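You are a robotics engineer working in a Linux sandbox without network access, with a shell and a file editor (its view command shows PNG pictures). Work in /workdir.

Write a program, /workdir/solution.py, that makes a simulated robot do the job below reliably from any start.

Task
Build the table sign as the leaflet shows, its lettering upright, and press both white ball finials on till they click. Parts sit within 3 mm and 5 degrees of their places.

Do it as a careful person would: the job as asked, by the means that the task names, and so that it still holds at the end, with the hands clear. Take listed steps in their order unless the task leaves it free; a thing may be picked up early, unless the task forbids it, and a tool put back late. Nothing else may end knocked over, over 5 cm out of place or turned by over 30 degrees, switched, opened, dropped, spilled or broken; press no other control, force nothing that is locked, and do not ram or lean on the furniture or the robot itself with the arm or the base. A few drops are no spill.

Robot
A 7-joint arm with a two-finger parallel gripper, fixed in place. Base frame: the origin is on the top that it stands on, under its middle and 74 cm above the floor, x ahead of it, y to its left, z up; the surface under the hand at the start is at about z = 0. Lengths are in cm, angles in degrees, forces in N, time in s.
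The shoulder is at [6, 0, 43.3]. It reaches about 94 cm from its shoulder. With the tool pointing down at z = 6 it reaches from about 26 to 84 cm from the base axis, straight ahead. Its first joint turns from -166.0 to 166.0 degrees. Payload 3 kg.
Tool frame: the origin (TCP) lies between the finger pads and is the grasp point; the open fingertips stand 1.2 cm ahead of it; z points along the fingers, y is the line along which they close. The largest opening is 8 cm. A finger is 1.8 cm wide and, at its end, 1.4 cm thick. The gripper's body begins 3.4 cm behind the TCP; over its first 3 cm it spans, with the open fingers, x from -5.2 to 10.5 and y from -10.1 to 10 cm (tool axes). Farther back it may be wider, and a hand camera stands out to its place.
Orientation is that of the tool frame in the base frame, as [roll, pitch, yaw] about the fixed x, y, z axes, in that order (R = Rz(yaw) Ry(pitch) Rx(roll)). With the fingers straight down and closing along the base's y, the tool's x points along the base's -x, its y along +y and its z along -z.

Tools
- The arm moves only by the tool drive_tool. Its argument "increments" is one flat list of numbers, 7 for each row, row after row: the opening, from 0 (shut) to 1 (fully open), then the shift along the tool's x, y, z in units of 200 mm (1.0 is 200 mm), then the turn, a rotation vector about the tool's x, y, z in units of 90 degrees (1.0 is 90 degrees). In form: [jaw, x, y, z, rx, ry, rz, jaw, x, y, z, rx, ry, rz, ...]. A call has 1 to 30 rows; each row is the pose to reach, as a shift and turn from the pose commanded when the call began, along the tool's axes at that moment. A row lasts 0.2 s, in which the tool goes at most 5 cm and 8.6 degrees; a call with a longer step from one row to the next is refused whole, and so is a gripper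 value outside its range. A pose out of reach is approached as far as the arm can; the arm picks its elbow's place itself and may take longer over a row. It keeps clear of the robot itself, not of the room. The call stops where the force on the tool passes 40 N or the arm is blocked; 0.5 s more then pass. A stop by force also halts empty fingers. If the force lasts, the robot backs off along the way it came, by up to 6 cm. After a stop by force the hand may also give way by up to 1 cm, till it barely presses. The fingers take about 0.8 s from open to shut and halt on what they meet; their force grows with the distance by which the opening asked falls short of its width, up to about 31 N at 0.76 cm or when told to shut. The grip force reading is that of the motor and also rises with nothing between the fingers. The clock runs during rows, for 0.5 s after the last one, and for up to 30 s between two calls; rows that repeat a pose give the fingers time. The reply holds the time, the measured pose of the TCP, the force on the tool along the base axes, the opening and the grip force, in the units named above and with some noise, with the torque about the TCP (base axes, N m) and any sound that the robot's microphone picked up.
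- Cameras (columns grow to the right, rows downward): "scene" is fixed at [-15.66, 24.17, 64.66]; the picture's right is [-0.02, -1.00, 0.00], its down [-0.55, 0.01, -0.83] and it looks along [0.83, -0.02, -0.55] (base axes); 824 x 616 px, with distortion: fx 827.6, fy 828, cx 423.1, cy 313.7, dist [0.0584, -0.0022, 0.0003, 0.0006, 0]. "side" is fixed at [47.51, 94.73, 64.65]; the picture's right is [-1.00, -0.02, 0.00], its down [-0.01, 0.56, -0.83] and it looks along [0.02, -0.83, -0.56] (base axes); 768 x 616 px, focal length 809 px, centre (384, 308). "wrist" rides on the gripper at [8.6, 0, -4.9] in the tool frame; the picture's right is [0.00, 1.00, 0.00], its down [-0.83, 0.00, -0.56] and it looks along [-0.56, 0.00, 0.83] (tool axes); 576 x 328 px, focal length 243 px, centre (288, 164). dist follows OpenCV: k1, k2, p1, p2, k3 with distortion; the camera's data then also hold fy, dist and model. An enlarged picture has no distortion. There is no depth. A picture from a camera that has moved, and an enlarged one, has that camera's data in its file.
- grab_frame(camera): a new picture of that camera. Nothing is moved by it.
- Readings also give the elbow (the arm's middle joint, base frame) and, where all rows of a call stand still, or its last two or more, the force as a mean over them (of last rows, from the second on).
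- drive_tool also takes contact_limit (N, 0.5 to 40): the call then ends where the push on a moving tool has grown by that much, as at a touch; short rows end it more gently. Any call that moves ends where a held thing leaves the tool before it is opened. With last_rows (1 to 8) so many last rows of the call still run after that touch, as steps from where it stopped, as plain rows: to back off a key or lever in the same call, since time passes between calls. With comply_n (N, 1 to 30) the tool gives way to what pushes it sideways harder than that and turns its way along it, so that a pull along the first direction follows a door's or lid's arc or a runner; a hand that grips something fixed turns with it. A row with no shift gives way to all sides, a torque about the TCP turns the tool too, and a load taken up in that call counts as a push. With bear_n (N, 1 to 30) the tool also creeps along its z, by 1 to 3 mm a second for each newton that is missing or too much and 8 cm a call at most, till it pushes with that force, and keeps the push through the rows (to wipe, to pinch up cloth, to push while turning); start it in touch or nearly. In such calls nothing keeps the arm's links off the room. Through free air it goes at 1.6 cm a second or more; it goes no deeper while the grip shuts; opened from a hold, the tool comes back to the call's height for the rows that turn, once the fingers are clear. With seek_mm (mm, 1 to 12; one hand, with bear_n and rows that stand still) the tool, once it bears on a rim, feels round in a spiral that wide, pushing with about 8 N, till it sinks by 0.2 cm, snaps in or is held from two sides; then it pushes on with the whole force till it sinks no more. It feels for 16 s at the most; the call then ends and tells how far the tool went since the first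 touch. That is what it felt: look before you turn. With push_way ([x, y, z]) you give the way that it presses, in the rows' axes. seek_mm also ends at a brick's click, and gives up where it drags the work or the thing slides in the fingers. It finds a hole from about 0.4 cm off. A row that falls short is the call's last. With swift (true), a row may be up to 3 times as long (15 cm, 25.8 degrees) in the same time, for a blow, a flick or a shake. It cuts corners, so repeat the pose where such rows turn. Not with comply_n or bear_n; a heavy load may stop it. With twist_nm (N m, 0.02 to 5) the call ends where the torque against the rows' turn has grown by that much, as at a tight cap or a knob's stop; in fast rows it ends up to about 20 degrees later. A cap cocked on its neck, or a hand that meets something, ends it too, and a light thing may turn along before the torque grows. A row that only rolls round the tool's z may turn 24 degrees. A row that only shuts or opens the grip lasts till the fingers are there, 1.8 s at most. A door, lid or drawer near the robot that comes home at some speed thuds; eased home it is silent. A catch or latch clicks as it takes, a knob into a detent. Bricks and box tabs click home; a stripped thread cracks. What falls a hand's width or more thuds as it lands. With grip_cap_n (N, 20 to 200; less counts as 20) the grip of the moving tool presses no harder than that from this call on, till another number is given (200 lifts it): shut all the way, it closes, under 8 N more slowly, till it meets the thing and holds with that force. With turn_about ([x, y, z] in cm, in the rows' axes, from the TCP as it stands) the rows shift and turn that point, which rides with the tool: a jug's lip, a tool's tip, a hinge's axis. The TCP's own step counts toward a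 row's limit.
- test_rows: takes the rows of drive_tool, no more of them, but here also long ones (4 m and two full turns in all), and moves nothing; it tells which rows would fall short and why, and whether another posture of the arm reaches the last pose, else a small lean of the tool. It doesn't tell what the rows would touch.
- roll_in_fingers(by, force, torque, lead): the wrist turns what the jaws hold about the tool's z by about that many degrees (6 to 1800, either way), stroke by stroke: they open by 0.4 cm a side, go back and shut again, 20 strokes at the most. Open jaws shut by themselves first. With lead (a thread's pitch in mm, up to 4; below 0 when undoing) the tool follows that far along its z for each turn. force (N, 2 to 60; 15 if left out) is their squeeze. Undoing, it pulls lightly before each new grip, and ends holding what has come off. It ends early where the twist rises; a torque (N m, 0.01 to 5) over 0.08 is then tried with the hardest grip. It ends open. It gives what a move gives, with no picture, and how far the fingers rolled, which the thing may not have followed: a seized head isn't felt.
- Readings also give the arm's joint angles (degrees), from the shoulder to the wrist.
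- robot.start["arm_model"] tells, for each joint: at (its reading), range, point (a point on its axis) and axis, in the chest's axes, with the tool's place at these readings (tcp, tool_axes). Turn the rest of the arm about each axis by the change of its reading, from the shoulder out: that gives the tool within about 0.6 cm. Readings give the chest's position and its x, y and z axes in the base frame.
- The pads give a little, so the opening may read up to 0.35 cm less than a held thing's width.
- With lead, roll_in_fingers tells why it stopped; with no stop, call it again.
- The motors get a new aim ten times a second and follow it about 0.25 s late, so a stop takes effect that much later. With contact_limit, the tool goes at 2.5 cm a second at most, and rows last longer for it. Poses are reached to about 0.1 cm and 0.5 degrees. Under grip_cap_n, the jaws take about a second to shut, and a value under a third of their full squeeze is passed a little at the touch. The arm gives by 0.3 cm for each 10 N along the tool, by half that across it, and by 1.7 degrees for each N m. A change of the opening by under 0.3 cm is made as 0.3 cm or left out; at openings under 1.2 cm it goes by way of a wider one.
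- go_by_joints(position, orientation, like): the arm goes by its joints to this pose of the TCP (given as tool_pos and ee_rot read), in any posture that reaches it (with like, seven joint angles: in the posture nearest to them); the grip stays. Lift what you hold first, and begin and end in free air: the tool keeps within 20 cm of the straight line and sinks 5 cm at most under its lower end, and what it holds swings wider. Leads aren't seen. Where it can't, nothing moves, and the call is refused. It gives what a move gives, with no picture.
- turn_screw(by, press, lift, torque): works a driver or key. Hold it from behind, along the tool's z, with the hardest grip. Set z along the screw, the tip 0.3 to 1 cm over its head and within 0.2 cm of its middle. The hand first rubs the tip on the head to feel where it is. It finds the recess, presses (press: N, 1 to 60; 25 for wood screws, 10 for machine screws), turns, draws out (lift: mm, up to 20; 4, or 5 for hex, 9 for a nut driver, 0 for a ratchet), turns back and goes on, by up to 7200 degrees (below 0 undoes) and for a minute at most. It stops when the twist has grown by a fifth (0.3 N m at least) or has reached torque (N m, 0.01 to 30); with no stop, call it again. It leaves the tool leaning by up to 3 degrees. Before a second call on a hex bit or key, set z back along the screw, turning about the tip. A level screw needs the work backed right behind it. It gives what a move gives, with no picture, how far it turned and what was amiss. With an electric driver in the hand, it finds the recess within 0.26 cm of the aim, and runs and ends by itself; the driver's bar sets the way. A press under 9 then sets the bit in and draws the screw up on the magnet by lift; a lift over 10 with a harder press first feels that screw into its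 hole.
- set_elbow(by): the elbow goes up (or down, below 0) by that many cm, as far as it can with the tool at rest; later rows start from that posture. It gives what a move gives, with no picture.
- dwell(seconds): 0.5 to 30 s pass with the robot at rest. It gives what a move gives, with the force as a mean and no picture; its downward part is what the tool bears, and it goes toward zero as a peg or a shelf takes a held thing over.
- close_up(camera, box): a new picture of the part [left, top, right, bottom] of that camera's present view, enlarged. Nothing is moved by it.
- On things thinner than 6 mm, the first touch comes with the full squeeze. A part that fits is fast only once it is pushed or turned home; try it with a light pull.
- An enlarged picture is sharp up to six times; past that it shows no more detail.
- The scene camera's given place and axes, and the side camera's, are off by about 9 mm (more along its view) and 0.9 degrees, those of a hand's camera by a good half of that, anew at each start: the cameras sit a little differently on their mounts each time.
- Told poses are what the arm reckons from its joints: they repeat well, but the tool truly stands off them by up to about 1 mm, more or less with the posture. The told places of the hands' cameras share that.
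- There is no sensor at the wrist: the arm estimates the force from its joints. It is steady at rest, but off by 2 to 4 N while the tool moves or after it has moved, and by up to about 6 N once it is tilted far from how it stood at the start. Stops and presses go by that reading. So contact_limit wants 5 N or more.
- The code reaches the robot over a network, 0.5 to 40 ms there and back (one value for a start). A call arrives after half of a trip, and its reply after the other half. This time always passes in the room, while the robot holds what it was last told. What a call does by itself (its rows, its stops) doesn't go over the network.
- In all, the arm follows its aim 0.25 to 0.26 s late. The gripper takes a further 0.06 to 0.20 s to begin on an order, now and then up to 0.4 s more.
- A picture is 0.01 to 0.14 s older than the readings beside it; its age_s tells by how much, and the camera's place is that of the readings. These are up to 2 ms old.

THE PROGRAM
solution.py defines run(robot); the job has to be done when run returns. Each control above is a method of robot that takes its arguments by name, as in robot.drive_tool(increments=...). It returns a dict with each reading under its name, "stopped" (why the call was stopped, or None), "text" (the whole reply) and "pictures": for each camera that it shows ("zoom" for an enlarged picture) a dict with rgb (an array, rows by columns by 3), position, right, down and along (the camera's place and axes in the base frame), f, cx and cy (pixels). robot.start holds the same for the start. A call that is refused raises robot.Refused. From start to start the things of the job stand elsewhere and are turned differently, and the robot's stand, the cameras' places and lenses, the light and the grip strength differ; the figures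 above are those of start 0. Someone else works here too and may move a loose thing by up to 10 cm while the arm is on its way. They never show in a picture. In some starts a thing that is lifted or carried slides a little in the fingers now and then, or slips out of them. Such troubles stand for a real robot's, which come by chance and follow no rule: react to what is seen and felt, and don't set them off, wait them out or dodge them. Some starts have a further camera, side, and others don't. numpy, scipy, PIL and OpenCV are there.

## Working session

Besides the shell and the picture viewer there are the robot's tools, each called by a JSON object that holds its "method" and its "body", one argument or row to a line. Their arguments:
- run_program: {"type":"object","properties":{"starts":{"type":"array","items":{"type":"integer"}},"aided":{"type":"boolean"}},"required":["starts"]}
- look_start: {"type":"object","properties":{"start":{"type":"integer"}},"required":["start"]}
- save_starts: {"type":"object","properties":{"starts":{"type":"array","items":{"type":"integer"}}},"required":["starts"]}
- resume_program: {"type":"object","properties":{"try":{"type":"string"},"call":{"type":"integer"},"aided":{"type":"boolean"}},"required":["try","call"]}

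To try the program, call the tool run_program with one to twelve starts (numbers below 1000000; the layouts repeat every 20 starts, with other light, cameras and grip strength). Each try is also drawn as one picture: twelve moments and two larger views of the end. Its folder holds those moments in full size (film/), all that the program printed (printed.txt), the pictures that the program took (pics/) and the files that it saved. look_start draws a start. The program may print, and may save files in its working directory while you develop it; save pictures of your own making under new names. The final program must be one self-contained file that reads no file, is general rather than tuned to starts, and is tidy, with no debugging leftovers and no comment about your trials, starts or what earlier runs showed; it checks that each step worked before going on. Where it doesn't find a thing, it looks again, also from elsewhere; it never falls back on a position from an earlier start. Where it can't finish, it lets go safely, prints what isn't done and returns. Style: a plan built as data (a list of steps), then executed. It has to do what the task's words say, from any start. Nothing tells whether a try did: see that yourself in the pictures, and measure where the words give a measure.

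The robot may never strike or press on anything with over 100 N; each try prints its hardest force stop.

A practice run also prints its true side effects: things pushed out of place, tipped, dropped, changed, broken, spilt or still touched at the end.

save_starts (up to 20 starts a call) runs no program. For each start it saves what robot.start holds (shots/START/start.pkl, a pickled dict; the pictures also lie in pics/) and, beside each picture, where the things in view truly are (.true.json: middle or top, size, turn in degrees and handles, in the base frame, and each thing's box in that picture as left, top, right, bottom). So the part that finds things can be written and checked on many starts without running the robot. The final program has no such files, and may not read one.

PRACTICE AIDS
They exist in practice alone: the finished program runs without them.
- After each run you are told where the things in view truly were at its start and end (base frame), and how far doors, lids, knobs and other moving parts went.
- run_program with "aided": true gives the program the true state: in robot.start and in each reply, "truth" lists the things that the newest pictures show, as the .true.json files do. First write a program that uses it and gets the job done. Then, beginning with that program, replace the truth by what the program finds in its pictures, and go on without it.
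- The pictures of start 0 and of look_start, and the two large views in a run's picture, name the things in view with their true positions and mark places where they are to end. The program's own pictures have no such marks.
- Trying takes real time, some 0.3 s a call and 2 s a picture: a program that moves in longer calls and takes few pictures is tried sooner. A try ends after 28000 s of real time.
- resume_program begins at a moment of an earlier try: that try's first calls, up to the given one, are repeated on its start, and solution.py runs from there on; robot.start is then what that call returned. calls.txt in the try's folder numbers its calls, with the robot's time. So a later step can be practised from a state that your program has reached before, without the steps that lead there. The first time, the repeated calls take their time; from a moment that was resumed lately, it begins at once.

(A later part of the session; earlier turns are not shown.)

```bash
cd /workdir && cat src/d_arm.py src/e_hand.py src/f_vision.py
```

```text
# ---------------------------------------------------------------- the arm's geometry

ELBOW_SWAY = 0.15
"""How readily the elbow swings aside, against the other joints."""


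class Arm:
    """Kinematics of the arm, for many postures at once. Postures are planned with the elbow on top."""

    def __init__(self, start):
        model = start["arm_model"]
        chest = np.eye(4)
        chest[:3, :3], chest[:3, 3] = np.array(start["chest axes"]).T, start["chest position"]
        self.at = np.array(model["at"], float)
        self.low, self.high = np.array(model["range"], float).T
        self.points = carry(chest, model["point"])
        self.axes = unit(np.array(model["axis"]) @ chest[:3, :3].T)
        self.tool = np.eye(4)
        self.tool[:3, :3] = Rotation.from_matrix(chest[:3, :3] @ np.array(model["tool_axes"]).T).as_matrix()
        self.tool[:3, 3] = carry(chest, model["tcp"])
        self.base = self.points[0] * (1, 1, 0)

    def chain(self, joints):
        """The tool's pose and each joint's point and axis."""
        frame = np.tile(np.eye(4), (len(joints), 1, 1))
        points, axes = np.zeros((2, len(joints), 7, 3))
        for k, angles in enumerate((joints - self.at).T):
            points[:, k] = frame[:, :3, :3] @ self.points[k] + frame[:, :3, 3]
            axes[:, k] = frame[:, :3, :3] @ self.axes[k]
            step = np.tile(np.eye(4), (len(joints), 1, 1))
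            step[:, :3, :3] = Rotation.from_rotvec(angles[:, None] * self.axes[k], degrees=True).as_matrix()
            step[:, :3, 3] = self.points[k] - step[:, :3, :3] @ self.points[k]
            frame = frame @ step
        return frame @ self.tool, points, axes

    def solve(self, goals, seed=None):
        """Joint angles for each goal, and by how much they miss it."""
        goals = np.asarray(goals)
        low, high = self.low + 3, self.high - 3
        low[3], low[5], low[6], high[6] = 38, 8, -720, 720
        if seed is None:
            bearing = heading((goals[:, :3, 3] - self.base).T)
            joints = np.tile([0.0, 15, 0, 120, 0, 50, 0], (len(goals), 1))
            joints[:, 0] = bearing
            joints[:, 6] = wrap(bearing - heading(-goals[:, :3, 0].T))
        else:
            joints = np.broadcast_to(seed, (len(goals), 7)).astype(float)
        for _ in range(20):
            tools, points, axes = self.chain(joints)
            turn = Rotation.from_matrix(goals[:, :3, :3] @ tools[:, :3, :3].transpose(0, 2, 1)).as_rotvec()
            error = np.c_[goals[:, :3, 3] - tools[:, :3, 3], 40 * turn]
            rates = np.concatenate([np.cross(axes, tools[:, None, :3, 3] - points), 40 * axes], axis=2)
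            rates[:, 2] *= ELBOW_SWAY
            for _ in range(2):
                square = rates @ rates.transpose(0, 2, 1) + 4 * np.eye(7)
                step = np.degrees(np.linalg.solve(square, rates @ error[..., None])[..., 0])
                rates[((joints <= low) & (step < 0)) | ((joints >= high) & (step > 0))] = 0
            step[:, 2] *= ELBOW_SWAY
            joints = np.clip(joints + np.clip(step, -20, 20), low, high)
        if seed is None:
            middle = (self.low[6] + self.high[6]) / 2
            joints[:, 6] = middle + wrap(joints[:, 6] - middle)
        return joints, norm(error)

    def lifts(self, tool, height):
        """Poses that take the tool up to a height: straight, but for a swerve where the wrist would crowd the shoulder."""
        def crowding(frame):
            wrist = carry(frame, -21 * UP) - self.points[1]
            return max(0.0, 8.8 + np.sqrt(max(0.0, 25 ** 2 - wrist[2] ** 2)) - norm(wrist[:2]))

        rise, outward = height - tool[2, 3], unit((tool[:3, 3] - self.base) * (1, 1, 0))
        poses = [raised(tool, rise * share) for share in (0.35, 0.7, 1) if rise > 0.5]
        return [shifted(frame, outward * max(0.0, crowding(frame) - crowding(tool))) for frame in poses]

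    def strain(self, joints, miss):
        """A cost that grows near joint limits, a stretched elbow and a straight wrist."""
        spare = np.minimum(joints - self.low, self.high - joints)
        spare[:, 3] = np.minimum(2.5 * (self.high[3] - joints[:, 3]), joints[:, 3] - 33)
        spare[:, 5] = np.minimum(spare[:, 5], joints[:, 5])
        cost = (np.maximum(1 - spare / 25, 0) ** 2).sum(1) * 12 + (joints[:, 4] / 60) ** 4
        return cost + np.where((miss > 0.15) | (spare.min(1) < 7), 1000 + miss, 0)


def hand_balls(opening):
    """The hand as balls in the tool frame: x, y, z and radius."""
    half = opening / 2
    balls = [(8.8, 0, -5.7, 2.3), (5.5, 0, -7.5, 1.5), (0, 0, -15, 7.5)]
    balls += [(-3.4, y, z, 2) for y in (-1.2, 1.2) for z in (-5.6, -8)]
    balls += [(x, y, -4.9, 1.5) for x in (-1, 1) for y in np.linspace(-8.8, 8.8, 13)]
    balls += [(0, y, -7.6, 3.2) for y in np.linspace(-7.2, 7.2, 7)]
    for side in (-1, 1):
        balls += [(x, side * (half + y), z, 0.42) for x in (-0.5, 0.5) for y in (0.4, 1.05) for z in (0.8, 0)]
        balls += [(x, side * (half + y), z, 0.7) for x in (-0.35, 0.35) for y, z in ((1.35, -1.2), (1.7, -2.4), (2.3, -2.8))]
    return np.array(balls)


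# ---------------------------------------------------------------- moving the hand

def line(start, goal, step, turn=7.5):
    """Evenly spaced poses after start, the last of them goal."""
    move = inverse(start) @ goal
    shift, spin = move[:3, 3], turn_of(move)
    count = int(max(1, np.ceil(norm(shift) / step), np.ceil(norm(spin) / turn)))
    return [start @ pose(shift * k / count, spin * k / count) for k in range(1, count + 1)]


class Hand:
    """Drives the tool and keeps the newest readings. aim is the pose that was last commanded."""

    def __init__(self, robot):
        self.robot, self.clicks = robot, 0
        self.read(robot.start)
        self.aim = self.tool
        self.jaw = min(self.opening / MAX_OPENING, 1.0)

    def read(self, reply):
        self.tool = pose(reply["tool_pos"])
        self.tool[:3, :3] = Rotation.from_euler("xyz", reply["ee_rot"], degrees=True).as_matrix()
        self.joints = np.array(reply["joint angles"], float)
        self.opening, self.force = reply["gripper_width"], np.array(reply["contact_force"], float)
        self.stopped = reply["stopped"]
        sounds = [line for line in reply["text"].splitlines() if line.startswith("heard")]
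        self.clicks += any("snap" in line or "click" in line for line in sounds)
        debug("   t", reply["t"], "p", reply["tool_pos"], "F", reply["contact_force"], "w", self.opening, "q", self.joints.round().astype(int).tolist(), [l for l in reply["text"].split("\n") if not l.startswith(("t:", "tool_pos", "ee_rot", "contact_force", "torque", "gripper_", "joint", "elbow", "chest", "mean f"))] or "")  # DEBUG

    def drive(self, poses, **options):
        """Goes through the poses, one row each. Tells whether the hand got to the last one."""
        while poses:
            steps = [inverse(self.aim) @ p for p in poses[:30]]
            steps = list(itertools.takewhile(lambda s: norm(turn_of(s)) < 165, steps))
            rows = [[self.jaw, *(s[:3, 3] / 20), *(turn_of(s) / 90)] for s in steps]
            self.read(self.robot.drive_tool(increments=np.ravel(rows).tolist(), **options))
            self.aim, poses = poses[len(steps) - 1], poses[len(steps):]
            lag = inverse(self.aim) @ self.tool
            if self.stopped or norm(lag[:3, 3]) > 1.5 or norm(turn_of(lag)) > 4:
                self.aim = self.tool
                return False
        return True

    def go(self, goal, step=3.0, **options):
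        return self.drive(line(self.aim, goal, step), **options)

    def feel(self, goal, step=0.5):
        """Goes to the goal unless something pushes back first."""
        return self.go(goal, step, contact_limit=8)

    def set_opening(self, width):
        self.jaw = min(width / MAX_OPENING, 1.0)
        self.drive([self.aim] * 4)

    def rest(self):
        """Lets the arm come to rest in free air; later moves start from where it then stands."""
        self.read(self.robot.dwell(seconds=0.5))
        self.aim = self.tool

    def swing(self, goal, joints):
        """Goes to the goal by the joints, ending in the posture nearest to the given one."""
        angles = Rotation.from_matrix(goal[:3, :3]).as_euler("xyz", degrees=True)
        try:
            self.read(self.robot.go_by_joints(position=goal[:3, 3].tolist(), orientation=angles.tolist(), like=joints.tolist()))
        except self.robot.Refused as why:
            debug("REFUSED", goal[:3, 3].round(), joints.round(), why)  # DEBUG
            return False
        self.aim = self.tool
        return not self.stopped


# ---------------------------------------------------------------- pictures

def camera_pose(picture):
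    frame = pose(picture["position"])
    axes = np.array([picture["right"], picture["down"], picture["along"]]).T
    frame[:3, :3] = Rotation.from_matrix(axes).as_matrix()
    return frame


def sample(image, pixels):
    """The image's values at pixel positions of shape (rows, columns, 2)."""
    grid = (pixels - 0.5).astype(np.float32)
    return cv2.remap(image, grid[..., 0], grid[..., 1], cv2.INTER_LINEAR, borderMode=cv2.BORDER_CONSTANT)


def doubled(normals):
    """Directions as doubled angles, so that opposite ones are equal."""
    x, y = normals.T
    return np.c_[x * x - y * y, 2 * x * y]


class View:
    """A picture, the pose of its camera, and where the hand was."""

    def __init__(self, picture, frame, tool, opening):
        self.rgb = picture["rgb"]
        self.size = np.array(self.rgb.shape[1::-1])
        self.focus = np.array([picture["f"], picture.get("fy", picture["f"])])
        self.centre = np.array([picture["cx"], picture["cy"]])
        self.barrel = picture.get("dist", (0.0, 0.0))[:2]
        self.frame, self.tool, self.opening = frame, tool, opening
        self.eye = frame[:3, 3]

    def project(self, points):
        local = (points - self.eye) @ self.frame[:3, :3]
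        plane = local[..., :2] / np.maximum(local[..., 2:], 1e-3)
        square = np.minimum((plane ** 2).sum(-1, keepdims=True), 2)
        return self.centre + self.focus * plane * (1 + self.barrel[0] * square + self.barrel[1] * square ** 2)

    def shows(self, pixels, border=0):
        return ((pixels > border) & (pixels < self.size - border)).all(-1)

    def tones(self):
        return cv2.GaussianBlur(np.sqrt(self.rgb.astype(np.float32) + 4), (0, 0), 0.9)

    def warmth(self):
        """High on everything white or wooden, low on the table and on what is dark."""
        return 2 * np.log(self.tones[..., 0]) - 0.8 * np.log(self.tones[..., 2])

    def tint(self):
        """Red against blue, whatever the brightness."""
        return 2 * np.log(self.tones[..., 0] / self.tones[..., 2])

    def slate(self, table):
        """Near 1 on what is darker and less blue than the table, thin bright strokes left out."""
        ground = np.log(cv2.morphologyEx(self.tones, cv2.MORPH_OPEN, np.ones((7, 7))))
        light, tint = 2 * ground.mean(2), 2 * (ground[..., 0] - ground[..., 2]) - table
        dark = np.median(light[np.abs(tint) < 0.1]) - light
        return np.clip(dark / 0.3 - 0.3, 0, 1) * np.clip(np.minimum(tint / 0.08 - 0.8, (0.75 - tint) / 0.15), 0, 1)

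    def tint_at(self, points):
        """The tint where points of shape (rows, columns, 3) show; not a number where they are out of view."""
        pixels = self.project(points)
        return np.where(self.shows(pixels, 1), sample(self.tint, pixels), np.nan)

    def grain(self):
        """The gradient that noise alone gives."""
        return float(np.median(norm(self.tones[:, 2:] - self.tones[:, :-2]))) + 0.01

    def directions(self):
        """Edge directions as doubled angles, of length near 1 on any clear edge."""
        dx, dy = (cv2.Sobel(self.tones, cv2.CV_32F, *axis, scale=0.25) for axis in ((1, 0), (0, 1)))
        xx, yy, xy = (dx * dx).sum(2), (dy * dy).sum(2), (dx * dy).sum(2)
        level = cv2.dilate(xx + yy, np.ones((5, 5))) + (4 * self.grain) ** 2
        return np.dstack([(xx - yy) / level, 2 * xy / level])

    def edges_near(self, pixels, normals, reach):
        """How far along each normal the nearest clear edge lies, and how clear it is."""
        offsets = np.arange(-reach - 2, reach + 3)
        across = pixels[:, None] + offsets[:, None] * normals[:, None]
        along = normals[:, None, ::-1] * (1, -1)
        profile = np.mean([sample(self.tones, across + k * along) for k in (-1.5, 0, 1.5)], axis=0)
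        slope = norm(profile[:, 2:] - profile[:, :-2])
        before, here, after = slope[:, :-2], slope[:, 1:-1], slope[:, 2:]
        offsets = offsets[2:-2]
        peaks = np.where((here >= before) & (here >= after), here, 0)
        best = np.arange(len(pixels)), np.argmax(peaks * np.exp(-(offsets / reach) ** 2 * 1.5), axis=1)
        fine = 0.5 * (before - after)[best] / np.minimum((before - 2 * here + after)[best], -1e-6)
        gaps = offsets[best[1]] + np.clip(fine, -1, 1)
        found = sample(self.directions, across[best[0], best[1] + 2][None])[0]
        parallel = (unit(found) * doubled(normals)).sum(1) > 0.6
        return gaps, parallel * np.clip(peaks[best] / self.grain / 2.5 - 0.6, 0, 1)


# ---------------------------------------------------------------- fitting a shape's edges to pictures

class Part:
    """A shape and its pose: in the base frame, or in the tool frame while it is held. home is where it last stood."""

    def __init__(self, name, shape, frame, held=False):
        self.name, self.shape, self.frame, self.held = name, shape, frame, held
        self.home, self.mounted = frame, False

    def at(self, tool):
        return tool @ self.frame if self.held else self.frame

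    def middle(self):
        return carry(self.frame, self.shape.middle)

    def hides(self, eye, points, margin):
        back = inverse(self.frame)
        return self.shape.hides(carry(back, eye), carry(back, points), margin)


Match = namedtuple("Match", "change quality count")
"""A change of pose, the share of the visible edge points that pictures then confirm, and how many there are."""


def fingers(opening, shapes=FINGERS):
    return [Part("finger", shapes[side], pose((0, side * opening / 2, 0)), held=True) for side in (-1, 1)]


def trace(parts, change, pivot, view, blockers):
    """The parts' visible edge points in a view: pixels, normals, and pixel rates for a shift and a turn."""
    parent = view.tool if parts[0].held else np.eye(4)
    placed = [(part.shape, parent @ change @ part.frame) for part in parts]
    points, tangents = [], []
    for shape, frame in placed:
        keep = shape.facing(carry(inverse(frame), view.eye))
        points.append(carry(frame, shape.points[keep]))
        tangents.append(shape.tangents[keep] @ frame[:3, :3].T)
    points, tangents = np.vstack(points), np.vstack(tangents)
    keep = view.shows(view.project(points), 4)
    points, tangents = points[keep], tangents[keep]
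    hiders = [(*item, -0.01) for item in placed] + [(p.shape, p.at(view.tool), 0.06) for p in blockers]
    for shape, frame, margin in hiders:
        back = inverse(frame)
        keep = ~shape.hides(carry(back, view.eye), carry(back, points), margin)
        points, tangents = points[keep], tangents[keep]
    pixels = view.project(points)
    along = view.project(points + 0.01 * tangents) - pixels
    arm = points - carry(parent, pivot)
    moves = [axis + 0 * arm for axis in parent[:3, :3].T]
    moves += [np.radians(np.cross(axis, arm)) for axis in parent[:3, :3].T]
    rates = np.stack([(view.project(points + 0.01 * move) - pixels) * 100 for move in moves], axis=-1)
    stretch = np.sqrt(norm(along) / max(norm(along).max(initial=0), 1e-9))
    return pixels, unit(along)[:, ::-1] * (1, -1), rates, stretch


def nudge(pivot, step):
    return pose(pivot + step[:3], step[3:]) @ pose(-pivot)


def align(traces, views, spread, random):
    """The shift and turn, within the spread, that lays the traced edges on edges of the same direction."""
    middle, scatter = np.zeros(6), np.diag(spread ** 2)
    best = middle
    for _ in range(7):
        tries = random.multivariate_normal(middle, scatter, 1500)
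        tries[0] = best
        score, count = np.zeros(len(tries)), 1e-9
        for (pixels, normals, rates, weight), view in zip(traces, views):
            if len(pixels) < 3:
                continue
            pick = random.permutation(len(pixels))[:160]
            moved = pixels[pick] + np.einsum("nij,kj->kni", rates[pick], tries)
            sway = np.median(np.einsum("kni,ni->kn", moved - pixels[pick], normals[pick]).std(0))
            blur = np.clip(sway / 5, 0.8, 12)
            found = sample(cv2.GaussianBlur(view.directions, (0, 0), blur), moved) * (1 + blur / 2)
            score += (found * doubled(normals[pick])).sum(-1) @ weight[pick]
            count += weight[pick].sum()
        score = score / count - 0.004 * ((tries / spread) ** 2).sum(1)
        elite = tries[np.argsort(-score)[:40]]
        best, middle = elite[0], elite[:10].mean(0)
        scatter = 0.8 * np.cov(elite.T) + 0.1 * scatter
    return best


def fit(parts, views, spread, blockers, pivot, search=True):
    """Fits parts, as one rigid body, to the edges in the views.

    spread tells how far it may be off: along and about the axes of the frame that it is given in.
    Without search, only the edges right beside its own are tried, which is quick.
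    """
    spread = np.array(spread, float)
    pivot = np.array(pivot, float)

    def traced(total):
        return [trace(parts, nudge(pivot, total), pivot + total[:3], view, blockers) for view in views]

    def refine(total):
        for reach in (7, 5, 4, 3, 3):
            rows = [(np.einsum("ni,nij->nj", normals, rates), *view.edges_near(pixels, normals, reach), weight,
                     norm(rates[:, 0, :3]))
                    for (pixels, normals, rates, weight), view in zip(traced(total), views) if len(pixels)]
            if sum(len(row[0]) for row in rows) < 10:
                return Match(np.zeros(6), 0.0, 0.0)
            rates, gaps, clear, weight, scale = (np.concatenate(column) for column in zip(*rows))
            step = np.zeros(6)
            for _ in range(5):
                left = gaps - rates @ step
                trust = 0.3 * weight * clear / (1 + (left / (reach / 4)) ** 2)
                square = (rates.T * trust) @ rates + np.diag(spread ** -2)
                step = np.linalg.solve(square, (rates.T * trust) @ gaps - total / spread ** 2)
            total = total + step
        confirmed = np.minimum(3 * clear, 1) / (1 + (left / np.clip(0.025 * scale, 1.3, 2.5)) ** 4)
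        return Match(total, np.average(confirmed, weights=weight), weight.sum())

    random = np.random.default_rng(0)
    best = refine(np.zeros(6))
    for anew in (True, False, True, False) if search else ():
        middle = np.zeros(6) if anew else best.change
        guess = middle + align(traced(middle), views, spread if anew else spread / 3, random)
        best = max(best, refine(guess), key=lambda match: match.quality)
        if best.quality > 0.85:
            break
    return best._replace(change=nudge(pivot, best.change))
```

```bash
cd /workdir && cat src/fa_spot.py src/g_eyes.py src/h_space.py
```

```text
# ---------------------------------------------------------------- spotting things in wide pictures

Pattern = namedtuple("Pattern", "outlines cell yaws shade", defaults=["warmth"])
"""Level outlines, each a height and corners; the search's steps; the shade that is higher on the outlines' left."""


def oblong(length, width, x=0.0):
    return np.array([(1, 1), (-1, 1), (-1, -1), (1, -1), (1, 1)]) * (length / 2, width / 2) + (x, 0)


PATTERNS = {
    "foot": Pattern([(FOOT_TOP, oblong(20, 8)), (FOOT_TOP, oblong(2.56, 0.52)[::-1])]
                    + [(FOOT_TOP, oblong(1.44, 1.24, x)[::-1]) for x in (-SOCKET_X, SOCKET_X)], 0.4, range(0, 180, 4)),
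    "rack": Pattern([(RACK_TOP, oblong(13, 6))], 0.4, range(0, 180, 5)),
    "easel": Pattern([(EASEL_TOP, oblong(15, 4.45))], 0.4, range(0, 180, 5)),
    "finial": Pattern([(BALL_MIDDLE, lathe([(1.2, 0)])[np.arange(25) % 24, :2])], 0.25, [0]),
    "leaflet": Pattern([(0.35, [(-21, -8), (-21, -9.65), (21, -9.65), (21, -8)]), (26.45, [(21, 5.5), (-21, 5.5)])]
                       + [(z, [(x, y - x / 7), (x, y + x / 7)]) for z, y in ((7, -5.8), (18, 0.6)) for x in (-21, 21)],
                       0.7, range(0, 360, 3)),
}


def slopes(views, grid, height, shade):
    """Which way a shade rises, on a level plane as the views show it."""
    points = np.dstack([grid, np.full(grid.shape[:2], height)])
    total = np.zeros(grid.shape, np.float32)
    for view in views:
        pixels = view.project(points)
        plane = cv2.GaussianBlur(sample(getattr(view, shade), pixels), (0, 0), 0.7)
        slope = np.dstack([cv2.Sobel(plane, cv2.CV_32F, *axis, scale=0.25) for axis in ((1, 0), (0, 1))])
        seen = cv2.erode(view.shows(pixels, 2).astype(np.uint8), np.ones((7, 7)))
        total += slope * (seen / (norm(slope) + 0.08))[..., None]
    return total / len(views)


def spot(pattern, views, middle, radius):
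    """Yields the poses where the pattern's outlines fit best, each with its score."""
    steps = np.arange(-radius, radius, pattern.cell)
    grid = np.dstack(np.meshgrid(steps, steps)) + middle[:2]
    strokes = {}
    for height, corners in pattern.outlines:
        for a, b in zip(np.array(corners, float), corners[1:]):
            count = int(np.ceil(2 * norm(b - a) / pattern.cell))
            left = np.array([a[1] - b[1], b[0] - a[0]]) / count
            strokes.setdefault(height, []).extend((a + (k + 0.5) / count * (b - a), left) for k in range(count))
    strokes = {height: np.array(rows) for height, rows in strokes.items()}
    length = sum(norm(rows[:, 1]).sum() for rows in strokes.values())
    maps = {height: cv2.split(slopes(views, grid, height, pattern.shade)) for height in strokes}
    best, turns = np.full(grid.shape[:2], -1.0), np.zeros(grid.shape[:2])
    for yaw in pattern.yaws:
        score = 0
        for height, rows in strokes.items():
            points, normals = (rows @ flat(0, 0, 0, yaw)[:2, :2].T).transpose(1, 0, 2)
            cells = np.round(points / pattern.cell).astype(int)
            half = np.abs(cells).max()
            for image, weights in zip(maps[height], normals.T):
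                kernel = np.zeros((2 * half + 1, 2 * half + 1), np.float32)
                np.add.at(kernel, (half + cells[:, 1], half + cells[:, 0]), weights / length)
                score = score + cv2.filter2D(image, -1, kernel, borderType=cv2.BORDER_CONSTANT)
        turns[score > best] = yaw
        best = np.maximum(best, score)
    while best.max() > 0.15:
        cell = np.unravel_index(best.argmax(), best.shape)
        yield flat(*grid[cell], 0, turns[cell]), best[cell]
        best[norm(grid - grid[cell]) < 7 * pattern.cell] = 0


def blocked(eye, points, parts):
    """Which points have one of the parts between them and the eye."""
    return np.any([part.hides(eye, points, 0.3) for part in parts], axis=0)


def fallen_posts(views, middle):
    """The middle and the direction of whatever looks most like a post that lies flat, or with one end on something."""
    found = []
    for height, slope in ((1.1, 0), (4.0, 0), (2.7, 14), (4.0, 28)):
        axis = pose(turn=(0, -slope, 0))[:3, 0]
        half = np.array([(0, -1.25), (6.8, -1.25), (6.8, 1.25), (0, 1.25)]) * (axis[0], 1)
        pattern = Pattern([(height + 3.4 * end * axis[2], end * half) for end in (1, -1)], 0.4, range(0, 360, 6), "tint")
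        for frame, score in itertools.islice(spot(pattern, views, middle, 30), 2):
            found.append((score, carry(frame, UP * height), frame[:3, :3] @ axis))
    return [lead for score, *lead in sorted(found, key=lambda lead: -lead[0]) if score > 0.4]


def fallen_boards(views, middle, table):
    """Yields the poses in which the board's outline best takes in a slate-coloured patch of all the views."""
    outline = board_outline()[::2]
    inner = np.vstack([0.88 * outline, 0.6 * outline[::3], 0.3 * outline[::7]])
    probes = np.vstack([inner, 1.14 * outline])
    weights = np.r_[np.full(len(inner), 1 / len(inner)), np.full(len(outline), -0.8 / len(outline))]
    maps = [view.slate(table).astype(np.float32) - 0.5 for view in views]
    random, found = np.random.default_rng(0), []
    for _ in range(3):
        places = middle * (1, 1, 0) + random.uniform((-25, -25, 0), (25, 25, 9), (30000, 3))
        turns = Rotation.from_euler("xyz", random.uniform(-180, 180, (30000, 3)) * (0.3, 0.3, 1), degrees=True)
        turns = turns * Rotation.from_euler("x", 90, degrees=True)
        for keep, sway in ((300, 2.0), (200, 1.4), (100, 1.0), (50, 0.6), (20, 0.4), (10, 0.2), (1, 0.0)):
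            points = np.einsum("nij,pj->npi", turns.as_matrix(), probes) + places[:, None]
            scores = np.mean([sample(cv2.GaussianBlur(image, (0, 0), 1 + sway), view.project(points)) @ weights
                              for image, view in zip(maps, views)], axis=0)
            scores -= (points[:, :len(inner), 2].min(1) < -0.5) + sum(norm(places - place) < 7 for place in found)
            best = np.argsort(-scores)[np.arange(6000) % keep]
            places = places[best] + random.normal(0, sway / 2, (6000, 3))
            turns = Rotation.from_rotvec(random.normal(0, 6 * sway, (6000, 3)), degrees=True) * turns[best]
        debug("board lead", scores.max().round(2), places[0].round(1))  # DEBUG
        if scores.max() < 0.25:
            return
        found.append(places[0])
        yield pose(places[0], turns[0].as_rotvec(degrees=True))


def by_lettering(frame, views, others):
    """The board's pose, turned in its plane so that the white word runs level and the pink wave lies under it."""
    steps = np.arange(-4.4, 4.5, 0.1)
    grid = box(steps, (0,), steps)
    white, pink = np.zeros((2, len(grid)))
    for view in views:
        facing = unit(view.eye - frame[:3, 3]) @ frame[:3, 1]
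        points = carry(frame, grid + (0, np.sign(facing) * BOARD_THICKNESS / 2, 0))
        seen = view.shows(view.project(points), 1) & ~blocked(view.eye, points + unit(view.eye - points), others)
        if seen.any():
            light = np.log(sample(view.tones, view.project(points[seen])[None])[0])
            light = abs(facing) * (light - np.median(light, axis=0))
            white[seen] += light[:, 1]
            pink[seen] += light[:, 0] - light[:, 1]
    turns, scores = [pose(turn=(0, angle, 0)) for angle in (0, 90, 180, 270)], []
    for turn in turns:
        x, _, z = carry(inverse(turn), grid).T
        ends, wave = (np.abs(x) > 3) & (np.abs(z) < 1.2), (np.abs(x) < 2.6) & (np.abs(z + 2.5) < 0.5)
        scores.append(white[ends].mean() + (white + 6 * pink)[wave].mean() + 0.15 * (frame @ turn)[2, 2])
    debug("lettering", np.round(scores, 2))  # DEBUG
    return frame @ turns[np.argmax(scores)]


def post_guesses(middle, axis):
    """The poses of a post that lies along an axis, with either end first."""
    turns = [flat(*middle, heading(way)) @ pose(turn=(0, np.degrees(np.arccos(way[2])), 0)) for way in (axis, -axis)]
    return [turn @ flat(0, 0, -POST_TOP / 2, roll) for turn in turns for roll in range(0, 360, 45)]


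def ball_guesses(middle):
    """The poses in which a finial may have come to rest."""
    turns = [(0, 0), (0, 180), *itertools.product(range(0, 360, 20), (55, 80, 101, 126, 147))]
    return [flat(*middle, yaw) @ pose(turn=(0, lean, 0)) @ pose(-UP * BALL_MIDDLE) for yaw, lean in turns]


# ---------------------------------------------------------------- the cameras

class Eyes:
    """Takes pictures. mount is what the wrist camera truly sits off its told place, in the tool frame."""

    def __init__(self, robot, hand):
        self.robot, self.hand = robot, hand
        self.first = robot.start["pictures"]
        self.seat = inverse(hand.tool) @ camera_pose(self.first["wrist"])
        self.mount = np.eye(4)

    def view(self, camera, picture, tool=None):
        frame = camera_pose(picture)
        if camera == "wrist":
            tool = frame @ inverse(self.seat) if tool is None else tool
            frame = tool @ self.mount @ self.seat
        view = View(picture, frame, self.hand.tool if tool is None else tool, self.hand.opening)
        view.camera, view.picture = camera, picture  # DEBUG
        return view

    def expected(self, camera="wrist", tool=None):
        """The view that the camera has now, or would have from the given tool pose, without a new picture."""
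        return self.view(camera, self.first[camera], self.hand.tool if tool is None else tool)

    def whole(self, camera="wrist"):
        return logged(self.view(camera, self.robot.grab_frame(camera=camera)["pictures"][camera]))

    def close(self, points, slack, camera="wrist"):
        """An enlarged picture of the points and slack cm around them, or None where they are out of view."""
        wide = self.expected(camera)
        pixels = wide.project(points)
        inside = wide.shows(pixels)
        if not inside.any():
            return None
        pad = slack * wide.focus[0] / norm(points[inside] - wide.eye).mean()
        pixels = np.clip(pixels, 0, wide.size)
        low, high = pixels.min(0) - pad, pixels.max(0) + pad
        half = wide.size / 2 * np.clip(((high - low) / wide.size).max(), 1 / 6, 0.95)
        middle = np.clip((low + high) / 2, half, wide.size - half)
        window = np.r_[middle - half, middle + half].astype(int).tolist()
        return logged(self.view(camera, self.robot.close_up(camera=camera, box=window)["pictures"]["zoom"]))


# ---------------------------------------------------------------- finding room for the arm

HOVER = 6.0


def upright_tool(position, yaw, tilt=0.0):
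    """Fingers down, the camera toward yaw; a tilt swings the fingers toward the camera's side."""
    return flat(*position, yaw) @ pose(turn=(180, 0, 0)) @ pose(turn=(0, tilt, 0))


def between(stops, step):
    """Postures from the first stop through all others, at most step degrees apart."""
    stops = np.array(stops, float)
    return np.vstack([np.linspace(a, b, int(np.abs(b - a).max() / step) + 2)[1:] for a, b in zip(stops, stops[1:])])


def balls_of(part):
    """A held part as balls in the tool frame."""
    points = part.shape.points[::max(1, len(part.shape.points) // 60)]
    return np.c_[carry(part.frame, points), np.full(len(points), 0.3)]


class Space:
    """Knows what stands where, and how much room a posture leaves."""

    MARGIN = 17.0

    def __init__(self, arm):
        self.arm = arm
        self.parts = [Part("plinth", PLINTH, np.eye(4)), Part("mast", MAST, np.eye(4))]
        self.sites, self.walls = [], []
        self.random, self.setbacks = np.random.default_rng(0), 0

    def standing(self):
        return [part for part in self.parts if not part.held]

    def fence(self):
        """The lines that the arm stays within: short of the walls it knows, and near the robot and the places of the job."""
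        ring = lathe([(self.MARGIN, 0)])[:, :2]
        sites = np.vstack([self.arm.base[:2] + 0.7 * ring, *self.sites])
        return np.vstack([ConvexHull((sites[:, None] + ring).reshape(-1, 2)).equations, *self.walls])

    def widen(self):
        """Takes in the places where parts now lie, a little more of them after each setback."""
        middle = np.mean(self.sites, axis=0)
        points = [(part.home if part.held else part.frame)[:2, 3] for part in self.parts if part.name in KINDS]
        self.sites += [point + (6 - 2 * self.setbacks) * unit(middle - point) for point in points]

    def room(self, joints, opening, target=None, load=None):
        """The least gap in each posture. The fingers may touch the target."""
        tools, points, axes = self.arm.chain(joints)
        balls = hand_balls(opening) if load is None else np.vstack([hand_balls(opening), balls_of(load)])
        centres = np.einsum("nij,bj->nbi", tools[:, :3, :3], balls[:, :3]) + tools[:, None, :3, 3]
        forearm = [(0, 0), (0.25, 0), (0.5, 0), (0, 6), (0.2, 5)]
        links = [points[:, 4] + share * (points[:, 3] - points[:, 4]) + bow * axes[:, 5] for share, bow in forearm]
        links.append(tools[:, :3, 3] - 22 * tools[:, :3, 2])
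        centres = np.concatenate([centres, np.stack(links, axis=1)], axis=1)
        radii = np.r_[balls[:, 3], np.full(len(links), 7.7)]
        bulky = np.r_[(balls[:, 2] < -4) & (balls[:, 3] > 1), np.ones(len(links), bool)]
        fence = self.fence()
        gaps = np.minimum(centres[..., 2], -(centres[..., :2] @ fence[:, :2].T + fence[:, 2]).max(-1)) - radii
        if target is not None:
            gaps[:, ~bulky] = np.inf
        for part in self.standing():
            local = carry(inverse(part.frame), centres)
            near = (norm(local - part.shape.middle) - radii < part.shape.radius + 4) & (bulky | (part is not target))
            gaps[near] = np.minimum(gaps[near], part.shape.distance(local[near]) - (near * radii)[near])
        return gaps.min(1)

    def descent(self, tool):
        """The poses on the way down to a low pose."""
        above = raised(tool, HOVER)
        return [*self.arm.lifts(above, above[2, 3] + 14)[1::-1], above, tool]

    def chance(self, count):
        """Small random costs after setbacks, so that a way that failed is not chosen again and again."""
        return self.random.uniform(0, 3 * self.setbacks, count)

    def costs(self, tools, opening, target=None):
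        """A cost for each way of doing something, given as a short run of tool poses. After setbacks, tighter ones count."""
        total, joints = np.zeros(len(tools)), None
        for poses in np.swapaxes(tools, 0, 1):
            joints, miss = self.arm.solve(poses, joints)
            cost = self.arm.strain(joints, miss)
            fine = cost < 1000
            gap = self.room(joints[fine], opening, target) if fine.any() else np.zeros(0)
            cost[fine] += 8 * np.maximum(1 - gap / 3, 0) ** 2 + np.where(gap < 0.25 - 0.07 * self.setbacks, 500, 0)
            total = np.maximum(total, cost)
        return total + self.chance(len(total))

    def hidden(self, cameras, point, target=None):
        """From which of the camera poses other things hide the point."""
        others = [part for part in self.standing() if part is not target]
        return blocked(point, np.array(cameras)[:, :3, 3], others)

    def ascent(self, joints, tool, height):
        """Postures that take the tool up to the height."""
        lifts = self.arm.lifts(tool, height)
        return [joints, *(self.arm.solve(lifts, joints)[0] if lifts else ())]

    def chord(self, one, two):
        """Postures between two others that keep the tool on a straight line."""
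        joints = np.linspace(one, two, 5)
        tools = self.arm.chain(joints)[0]
        tools[:, :3, 3] = np.linspace(tools[0, :3, 3], tools[-1, :3, 3], 5)
        return list(self.arm.solve(tools, joints)[0][1:-1])

    def route(self, start, tool, goal, opening, load):
        """Postures that lead from start over everything in between, and those that then lead down to the goal."""
        end, _ = self.arm.solve([goal])
        hang = 1.5 if load is None else max(1.5, tool[2, 3] - lowest(load.at(tool), load.shape.corners))
        near = norm(goal[:2, 3] - tool[:2, 3]) < 4 and np.abs(end[0] - start).max() < 60
        best = None
        for level, straight in itertools.product(([0] if near else []) + [20, 25, 30, 36], (False, True)):
            out, back = self.ascent(start, tool, level + hang), self.ascent(end[0], goal, level + hang)
            stops = out + (self.chord(out[-1], back[-1]) if straight else [])
            gaps = self.room(np.vstack([start, between(stops + back[::-1], 2)]), opening, load=load)
            lack = min(2.5, gaps[0] - 0.3, gaps[-1] - 0.3) - gaps.min()
            if best is None or lack < best[0]:
                best = lack, gaps.min(), (stops + back[-1:], back[-1:] + back[::-1])
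            if lack <= 0:
                break
        debug("route level", level, "lack %.1f gap %.1f" % best[:2], end.round().tolist())  # DEBUG
        return best[2] if best[0] <= 0 or best[1] >= 0.5 else None


def thinned(path):
    """Keeps as few poses of a dense path as the rows allow, closer together at both ends."""
    lengths = [max(norm(m[:3, 3]) / 3.6, norm(turn_of(m)) / 6.8) for m in map(lambda a, b: inverse(a) @ b, path, path[1:])]
    marks = np.r_[0, np.cumsum(lengths) + 1e-6 * np.arange(1, len(path))]
    count = int(np.ceil(marks[-1])) + 2
    speeds = np.minimum(1, 0.4 * np.minimum(np.arange(1, count + 1), np.arange(count, 0, -1)))
    poses = []
    for index in np.interp(np.cumsum(speeds) / speeds.sum() * marks[-1], marks, np.arange(len(path))):
        k = min(int(index), len(path) - 2)
        move = inverse(path[k]) @ path[k + 1]
        poses.append(path[k] @ pose(move[:3, 3] * (index - k), turn_of(move) * (index - k)))
    return poses
```

```bash
cd /workdir && cat src/i_scout.py
```

```text
# ---------------------------------------------------------------- getting about and looking

SURVEY_HEIGHT, SIDE_VIEW_HEIGHT = 42.0, 34.0
FEASIBLE = 100.0
"""Costs below this are within the arm's reach and keep clear of everything."""


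def on_table(shift, turn):
    """The spread of a thing that stands level at a known height."""
    return shift, shift, 0.02, 0.01, 0.01, turn


class Scout:
    """Moves the arm about in free air, and finds and measures things."""

    def __init__(self, robot):
        self.hand, self.arm = Hand(robot), Arm(robot.start)
        self.eyes, self.space = Eyes(robot, self.hand), Space(self.arm)
        self.space.sites.append(self.hand.tool[:2, 3])
        self.bearing = heading(self.hand.tool[:3, 3] - self.arm.base)
        self.overviews, self.missing = [], []

    def named(self, name):
        return [part for part in self.space.parts if part.name == name]

    def load(self):
        return next((part for part in self.space.parts if part.held), None)

    def sign(self):
        return self.named("foot") + [part for part in self.space.parts if part.mounted]

    def lose(self, part):
        """Notes that a part has to be looked for, near where it was last thought to be."""
        part.frame, part.held, part.mounted = part.at(self.hand.tool), False, False
        self.space.parts.remove(part)
        self.missing.append(part)

    def check_grip(self):
        part = self.load()
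        if part and self.hand.opening < BOARD_THICKNESS / 2:
            self.lose(part)
            raise Trouble(f"the {part.name} is not in the fingers")

    def rise(self, height):
        for frame in self.arm.lifts(self.hand.aim, height):
            self.hand.go(frame)
        self.hand.rest()

    def follow(self, stops):
        """Drives the tool along the way that postures give it. Tells whether it got to the end."""
        return self.hand.drive(thinned([self.hand.aim, *self.arm.chain(between(stops, 1))[0]]))

    def swing(self, stops):
        """Goes through postures by the joints. Tells whether the arm got to the last one."""
        postures = between(stops, 30)
        return all(map(self.hand.swing, self.arm.chain(postures)[0], postures))

    def unfold(self):
        """Brings the elbow on top, which the planned postures count on.

        An arm that is hooked round the stand's mast backs off it, and gets past it by standing up straight.
        """
        hand = self.hand
        self.rise(SURVEY_HEIGHT)
        home = self.vantage(self.bearing, 38)
        end = self.arm.solve([home])[0][0]
        if hand.swing(home, end):
            return
        if MAST.distance(hand.aim[:3, 3]) < 20:
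            hand.go(shifted(hand.aim, (MAST.middle + (-10, 20, 0) - hand.aim[:3, 3]) * (1, 1, 0)))
        turn, lean, twist = hand.joints[:3]
        tall = [(*upper, 0, 20, 0) for upper in ((turn, lean, twist, 45), (turn, -5, twist, 15), (end[0], -5, 0, 15))]
        if not self.swing([hand.joints, *tall, end]):
            raise Trouble("the arm cannot get its elbow on top")

    def strays(self, joints):
        return np.abs(self.hand.joints - joints).max() > 35

    def arrived(self, there):
        """Lets the arm come to rest after a move, and checks that it met nothing and lost nothing."""
        hand = self.hand
        struck = "force" in (hand.stopped or "")
        hand.rest()
        self.check_grip()
        if struck or norm(hand.force) > 10:
            hand.go(shifted(hand.aim, 0.1 * hand.force), 0.5)
            raise Trouble("the arm met something on its way")
        return there

    def travel(self, goal):
        """Goes to the goal through free air: by the joints where the arm would not keep to the planned posture."""
        hand = self.hand
        by_joints = self.strays(self.arm.solve([hand.aim])[0][0])
        for tried in range(3):
            route = self.space.route(hand.joints, hand.aim, goal, hand.opening, self.load())
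            if route:
                across, down = route
                by_joints and debug("BY JOINTS", hand.joints.round(), across[-1].round())  # DEBUG
                there = self.swing(across) if by_joints else self.follow(across)
                if self.arrived(there) and not self.strays(across[-1]) and self.arrived(self.follow(down)):
                    return self.arrived(hand.go(goal))
            if tried < 2 and (by_joints or not route):
                self.unfold()
            by_joints = True
        raise Trouble("there is no free way for the arm")

    def visit(self, goal):
        """Goes to a pose that is only one of several to look from. Tells whether the arm got there."""
        try:
            self.travel(goal)
        except Trouble:
            return False
        return True

    def pictures(self, part, *spots, slack=0.7):
        """Enlarged pictures of some spots on a part, or of all of it."""
        frame = part.at(self.hand.tool)
        TAG[0] = part.name + ("-held" if part.held else "")  # DEBUG
        views = [self.eyes.close(carry(frame, spot), slack) for spot in spots or [part.shape.corners]]
        return [view for view in views if view]

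    def compare(self, parts, views, spread, search=True):
        others = [part for part in self.space.parts if part not in parts] + fingers(self.hand.opening)
        match = fit(parts, views, spread, others, (0, 0, 0.4) if parts[0].held else parts[0].middle(), search)
        search and debug("fit", [p.name for p in parts], "held" * parts[0].held, "q %.2f" % match.quality, np.round((match.change @ parts[0].frame - parts[0].frame)[:3, 3], 2), np.round(turn_of(match.change), 1), "->", show((self.hand.tool if parts[0].held else np.eye(4)) @ match.change @ parts[0].frame), "n%d L%d" % (match.count, len(LOG)))  # DEBUG
        return match

    def measure(self, parts, views, spread, least=0.6):
        """Moves the parts to where the views show them. Tells whether they do show them."""
        match = self.compare(parts, views, spread)
        if match.quality >= least:
            for part in parts:
                part.frame = match.change @ part.frame
        return match.quality >= least

    def calibrate(self):
        """Learns how the wrist camera sits, from its view of the fingers."""
        hand, eyes = self.hand, self.eyes
        hand.set_opening(MAX_OPENING)
        eyes.mount = np.eye(4)
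        views = [view for finger in fingers(hand.opening) for view in self.pictures(finger, finger.shape.solids[0], slack=0.5)]
        match = fit(fingers(hand.opening, FINGER_LINES), views, (0.6, 0.4, 0.6, 0.5, 0.5, 0.5), (), eyes.seat[:3, 3])
        debug("mount q", match.quality)  # DEBUG
        eyes.mount = inverse(match.change)
        return match.quality > 0.8

    def vantage(self, bearing, radius, turn=0, tilt=10):
        """A high pose from which the wrist camera looks outward over the table."""
        bearing = np.clip(bearing, -112, 112)
        outward = flat(0, 0, 0, bearing)[:3, 0]
        self.space.sites.append((self.arm.base + (radius - 4) * outward)[:2])
        return upright_tool(self.arm.base + radius * outward + UP * SURVEY_HEIGHT, bearing + 180 + turn, tilt)

    def overhead(self, point, turn=0):
        """A high pose from which the wrist camera looks down at a point."""
        way = point[:2] - self.arm.base[:2]
        return self.vantage(heading(way), np.clip(norm(way) - 4, 30, 64), turn, 22)

    def tour(self, near=None):
        """Moves from one vantage to the next and yields the view from each."""
        def stops():
            if near is not None:
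                yield from (self.overhead(near, turn) for turn in (0, 80, -80))
            yield from (self.vantage(self.bearing + aside, 38, -aside / 2) for aside in (0, -28, 28))
            for part in self.named("rack") + self.named("easel") + self.named("foot"):
                yield from (self.overhead(part.middle(), turn) for turn in (70, -70))
            yield from (self.vantage(self.bearing + aside, 34) for aside in (-60, 60, -100, 100))

        for goal in stops():
            if self.space.costs([[goal]], self.hand.opening)[0] < FEASIBLE and self.visit(goal):
                TAG[0] = "wide"  # DEBUG
                yield self.eyes.whole()

    def around(self, point, take):
        """Aims the camera at a point from three sides, and returns the views that take gives there."""
        yaws, tilts = np.array(list(itertools.product(range(0, 360, 20), (-6, 6, 20)))).T
        tools = []
        for yaw, tilt in zip(yaws, tilts):
            camera = upright_tool((0, 0, 0), yaw, tilt) @ self.eyes.seat
            eye = point + camera[:3, 2] * (SIDE_VIEW_HEIGHT - point[2]) / camera[2, 2]
            tools.append(upright_tool(eye - camera[:3, 3], yaw, tilt))
        costs = self.space.costs([[tool] for tool in tools], self.hand.opening) + tilts / 3
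        costs += 40 * self.space.hidden([tool @ self.eyes.seat for tool in tools], point)
        views = []
        while len(views) < 3 and costs.min() < FEASIBLE:
            best = costs.argmin()
            if self.visit(tools[best]):
                TAG[0] = "around"  # DEBUG
                views.append(take())
                costs += 30 * np.maximum(1 - np.abs(wrap(yaws - yaws[best])) / 110, 0)
            costs[best] = np.inf
        return views

    def spots(self, name, view, least, moved=()):
        """The likeliest places of a thing in a view, leaving out those where something else is known to be."""
        others = [part for part in self.space.standing() if part not in moved]
        found = spot(PATTERNS[name], [view], self.arm.base, 92)
        for frame, score in itertools.islice(found, 8):
            top = carry(frame, UP[None] * PATTERNS[name].outlines[0][0])
            if score > least and not any(part.hides(view.eye, top, 0)[0] for part in others):
                debug("spot", name, show(frame), round(score, 2))  # DEBUG
                yield frame

    def sightings(self, name, view, least):
        """Yields what looks like a thing in the view from where the hand stands, and also in an enlarged picture."""
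        for frame in itertools.islice(self.spots(name, view, 0.62 if name == "finial" else 0.45), 3):
            parts = [Part(label, shape, frame @ place) for label, shape, place in GROUPS[name]]
            points = np.vstack([carry(part.frame, part.shape.corners) for part in parts])
            if view.shows(view.project(points)).mean() > 0.6:
                views = [self.eyes.close(points, 1.5)]
                if self.measure(parts, views, on_table(0.4, 0.01 if name == "finial" else 2.5), least):
                    yield parts, views

    def recognise(self, name, view):
        """Takes note of one more thing of a kind, if the view shows one."""
        for parts, views in self.sightings(name, view, 0.7):
            self.space.parts += parts
            self.space.sites.append(parts[0].middle()[:2])
            for post in parts[1:] if name == "rack" else ():
                self.check_groove(post, views)
            return True
        return False

    def check_groove(self, post, views):
        """Turns the post round if the views fit that better. Tells whether it did."""
        ways = [post.frame, post.frame @ flat(0, 0, 0, 180)]
        qualities = []
        for post.frame in ways:
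            qualities.append(self.compare([post], views, on_table(0.1, 0.5)).quality)
        turned = qualities[1] > qualities[0]
        post.frame = ways[int(turned)]
        return turned

    def find_leaflets(self, views):
        for frame, _ in itertools.islice(spot(PATTERNS["leaflet"], views, self.arm.base, 115), 4):
            leaflet = Part("leaflet", LEAFLET, frame)
            match = self.compare([leaflet], views, on_table(1.2, 2))
            leaflet.frame = match.change @ frame
            new = all(norm((leaflet.frame - other.frame)[:2, 3]) > 20 for other in self.named("leaflet"))
            if new and match.quality >= 0.55 and match.count > 30:
                self.space.parts.append(leaflet)

    def survey(self):
        """Finds the foot, both stands with what they hold, and the leaflets."""
        scene = self.eyes.whole("scene")
        sight = scene.eye - scene.frame[:3, 2] * scene.eye[2] / scene.frame[2, 2]
        foot = next(self.spots("foot", scene, 0.58), pose(sight))
        self.bearing = heading(foot[:3, 3] - self.arm.base)
        self.unfold()
        self.overviews, unseen = [], ["fingers"]
        for view in self.tour():
            if not self.overviews:
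                if not self.calibrate():
                    continue
                view = self.eyes.whole()
            self.overviews.append(view)
            unseen = [name for name in ("foot", "rack", "easel") if not (self.named(name) or self.recognise(name, view))]
            if len(self.overviews) >= 3 and not unseen:
                self.find_leaflets(self.overviews)
                if self.named("leaflet") or len(self.overviews) > 6:
                    return
        raise Trouble(f"the {' and the '.join(unseen or ['leaflet'])} could not be seen")

    def find_finials(self):
        for view in itertools.chain([self.eyes.whole()], self.tour()):
            self.overviews.append(view)
            while len(self.named("finial")) < 2 and self.recognise("finial", view):
                pass
            if len(self.named("finial")) == 2:
                return
        raise Trouble("not both finials could be seen")

    def find_wall(self):
        """Looks toward the wall behind the rack. It is taken to begin where no more table is seen, past the leaflets."""
        rack = self.named("rack")[0].frame
        rack = rack @ flat(0, 0, 0, 180 * (carry(inverse(rack), self.arm.base)[0] > 0))
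        back = rack[:2, 0]
        if self.visit(self.vantage(heading(back), 32)):
            self.overviews.append(self.eyes.whole())
            self.find_leaflets(self.overviews[-1:])
        corners = [carry(inverse(rack) @ leaflet.frame, LEAFLET.corners) for leaflet in self.named("leaflet")]
        depths = max((points[:, 0].max() for points in corners), default=30) + np.arange(40)
        rows = carry(rack, box(depths, range(-90, 91), [0])).reshape(len(depths), -1, 3)
        bare = self.bare(rows).any(0).sum(1)
        depth = depths[np.argmin(bare > max(5, bare[0] / 3))] - 1
        self.space.walls = [np.r_[back, -back @ rack[:2, 3] - depth]]
        debug("wall", depths[0].round(1), depth.round(1), [(inverse(rack) @ p.frame)[:2, 3].round() for p in self.named("leaflet")])  # DEBUG

    def find_sign(self):
        """Finds the foot, with all that it carries, after it was moved."""
        sign = self.sign()
        old = [part.frame for part in sign]
        for view in self.tour(sign[0].middle()):
            for frame in itertools.islice(self.spots("foot", view, 0.4, sign), 2):
                if frame[:3, 0] @ old[0][:3, 0] < 0:
                    frame = frame @ flat(0, 0, 0, 180)
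                for part, was in zip(sign, old):
                    part.frame = frame @ inverse(old[0]) @ was
                if self.measure(sign, self.pictures(sign[0], slack=2), on_table(0.4, 2.5), 0.7):
                    return self.space.sites.append(frame[:2, 3])
                for part, was in zip(sign, old):
                    part.frame = was
        raise Trouble("the foot could not be found again")

    def table_tint(self):
        """The tint of the table, from where it shows close round the foot and the stands."""
        steps = np.arange(-10, 11, 2.0)
        points = np.vstack([carry(self.named(name)[0].frame, box(steps, steps, [0])) for name in ("foot", "rack", "easel")])
        tints = [view.tint_at(points[None])[0][~blocked(view.eye, points, self.space.standing())] for view in self.overviews]
        return np.nanmedian(np.concatenate(tints))

    def bare(self, points):
        """For each overview, which of the points, in rows and columns, show as bare table."""
        return np.abs(np.array([view.tint_at(points) for view in self.overviews]) - self.table_tint()) < 0.2

    def leads(self, part, likely):
        """Yields sets of guesses at the pose of a missing part, each set about one place: the likely poses first."""
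        near = part.middle()
        yield from ([frame] for frame in likely if norm((carry(frame, part.shape.middle) - near)[:2]) < 5)
        if part.name == "finial":
            for view in self.tour(near):
                middles = [parts[0].middle() for parts, _ in self.sightings("finial", view, 0.45)]
                yield from map(ball_guesses, middles)
        else:
            for aside in (np.zeros(3), *lathe([(18, 0)])[::6]):
                middle = near * (1, 1, 0) + aside + 3 * UP
                views = self.around(middle, self.eyes.whole)
                if len(views) > 1 and part.name == "post":
                    yield from itertools.starmap(post_guesses, fallen_posts(views, middle))
                elif len(views) > 1:
                    yield from ([frame] for frame in fallen_boards(views, middle, self.table_tint()))

    def register(self, parts, views):
        """Takes out each view's small error of aim, so that all show the parts where they are thought to be."""
        middle = np.mean([part.middle() for part in parts], axis=0)
        for view in views:
            change = self.compare(parts, [view], on_table(0.3, 0.01)).change
            view.centre = view.centre + view.project(carry(change, middle)) - view.project(middle)

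    def examine(self, part, guesses):
        """Looks at a place from three sides, and gives the part the pose that explains most of the edges there."""
        def rate(guess, spread, search):
            match = self.compare([guess], views, spread, search)
            guess.frame = match.change @ guess.frame
            return (match.quality - 0.45) * match.count, match.quality

        guesses = [Part(part.name, part.shape, frame) for frame in guesses]
        points = np.vstack([carry(guess.frame, part.shape.corners) for guess in guesses])
        views = self.around(guesses[0].middle(), lambda: self.eyes.close(points, 1.5))
        if part.name == "finial":
            self.register(guesses[:1], views)
            guesses.sort(key=lambda guess: rate(guess, (0.06, 0.06, 0.06, 6, 6, 6), False))
        else:
            guesses.sort(key=lambda guess: rate(guess, (1, 1, 1, 5, 5, 8), True))
        ratings = {}
        for guess in guesses[-3:]:
            self.register([guess], views)
            ratings[guess] = rate(guess, (0.05, 0.05, 0.05, 3, 3, 3), True)
        best = max(ratings, key=ratings.get)
        debug("EXAMINED", part.name, "q %.2f" % ratings[best][1], best.middle().round(2), "lean %.0f" % lean_of(best.frame), [(round(lean_of(g.frame)), round(r[0])) for g, r in ratings.items()], truth(part.name))  # DEBUG
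        found = ratings[best][1] >= (0.55 if part.name == "board" else 0.7)
        if found:
            part.frame = by_lettering(best.frame, views, self.space.standing()) if part.name == "board" else best.frame
        return found
```

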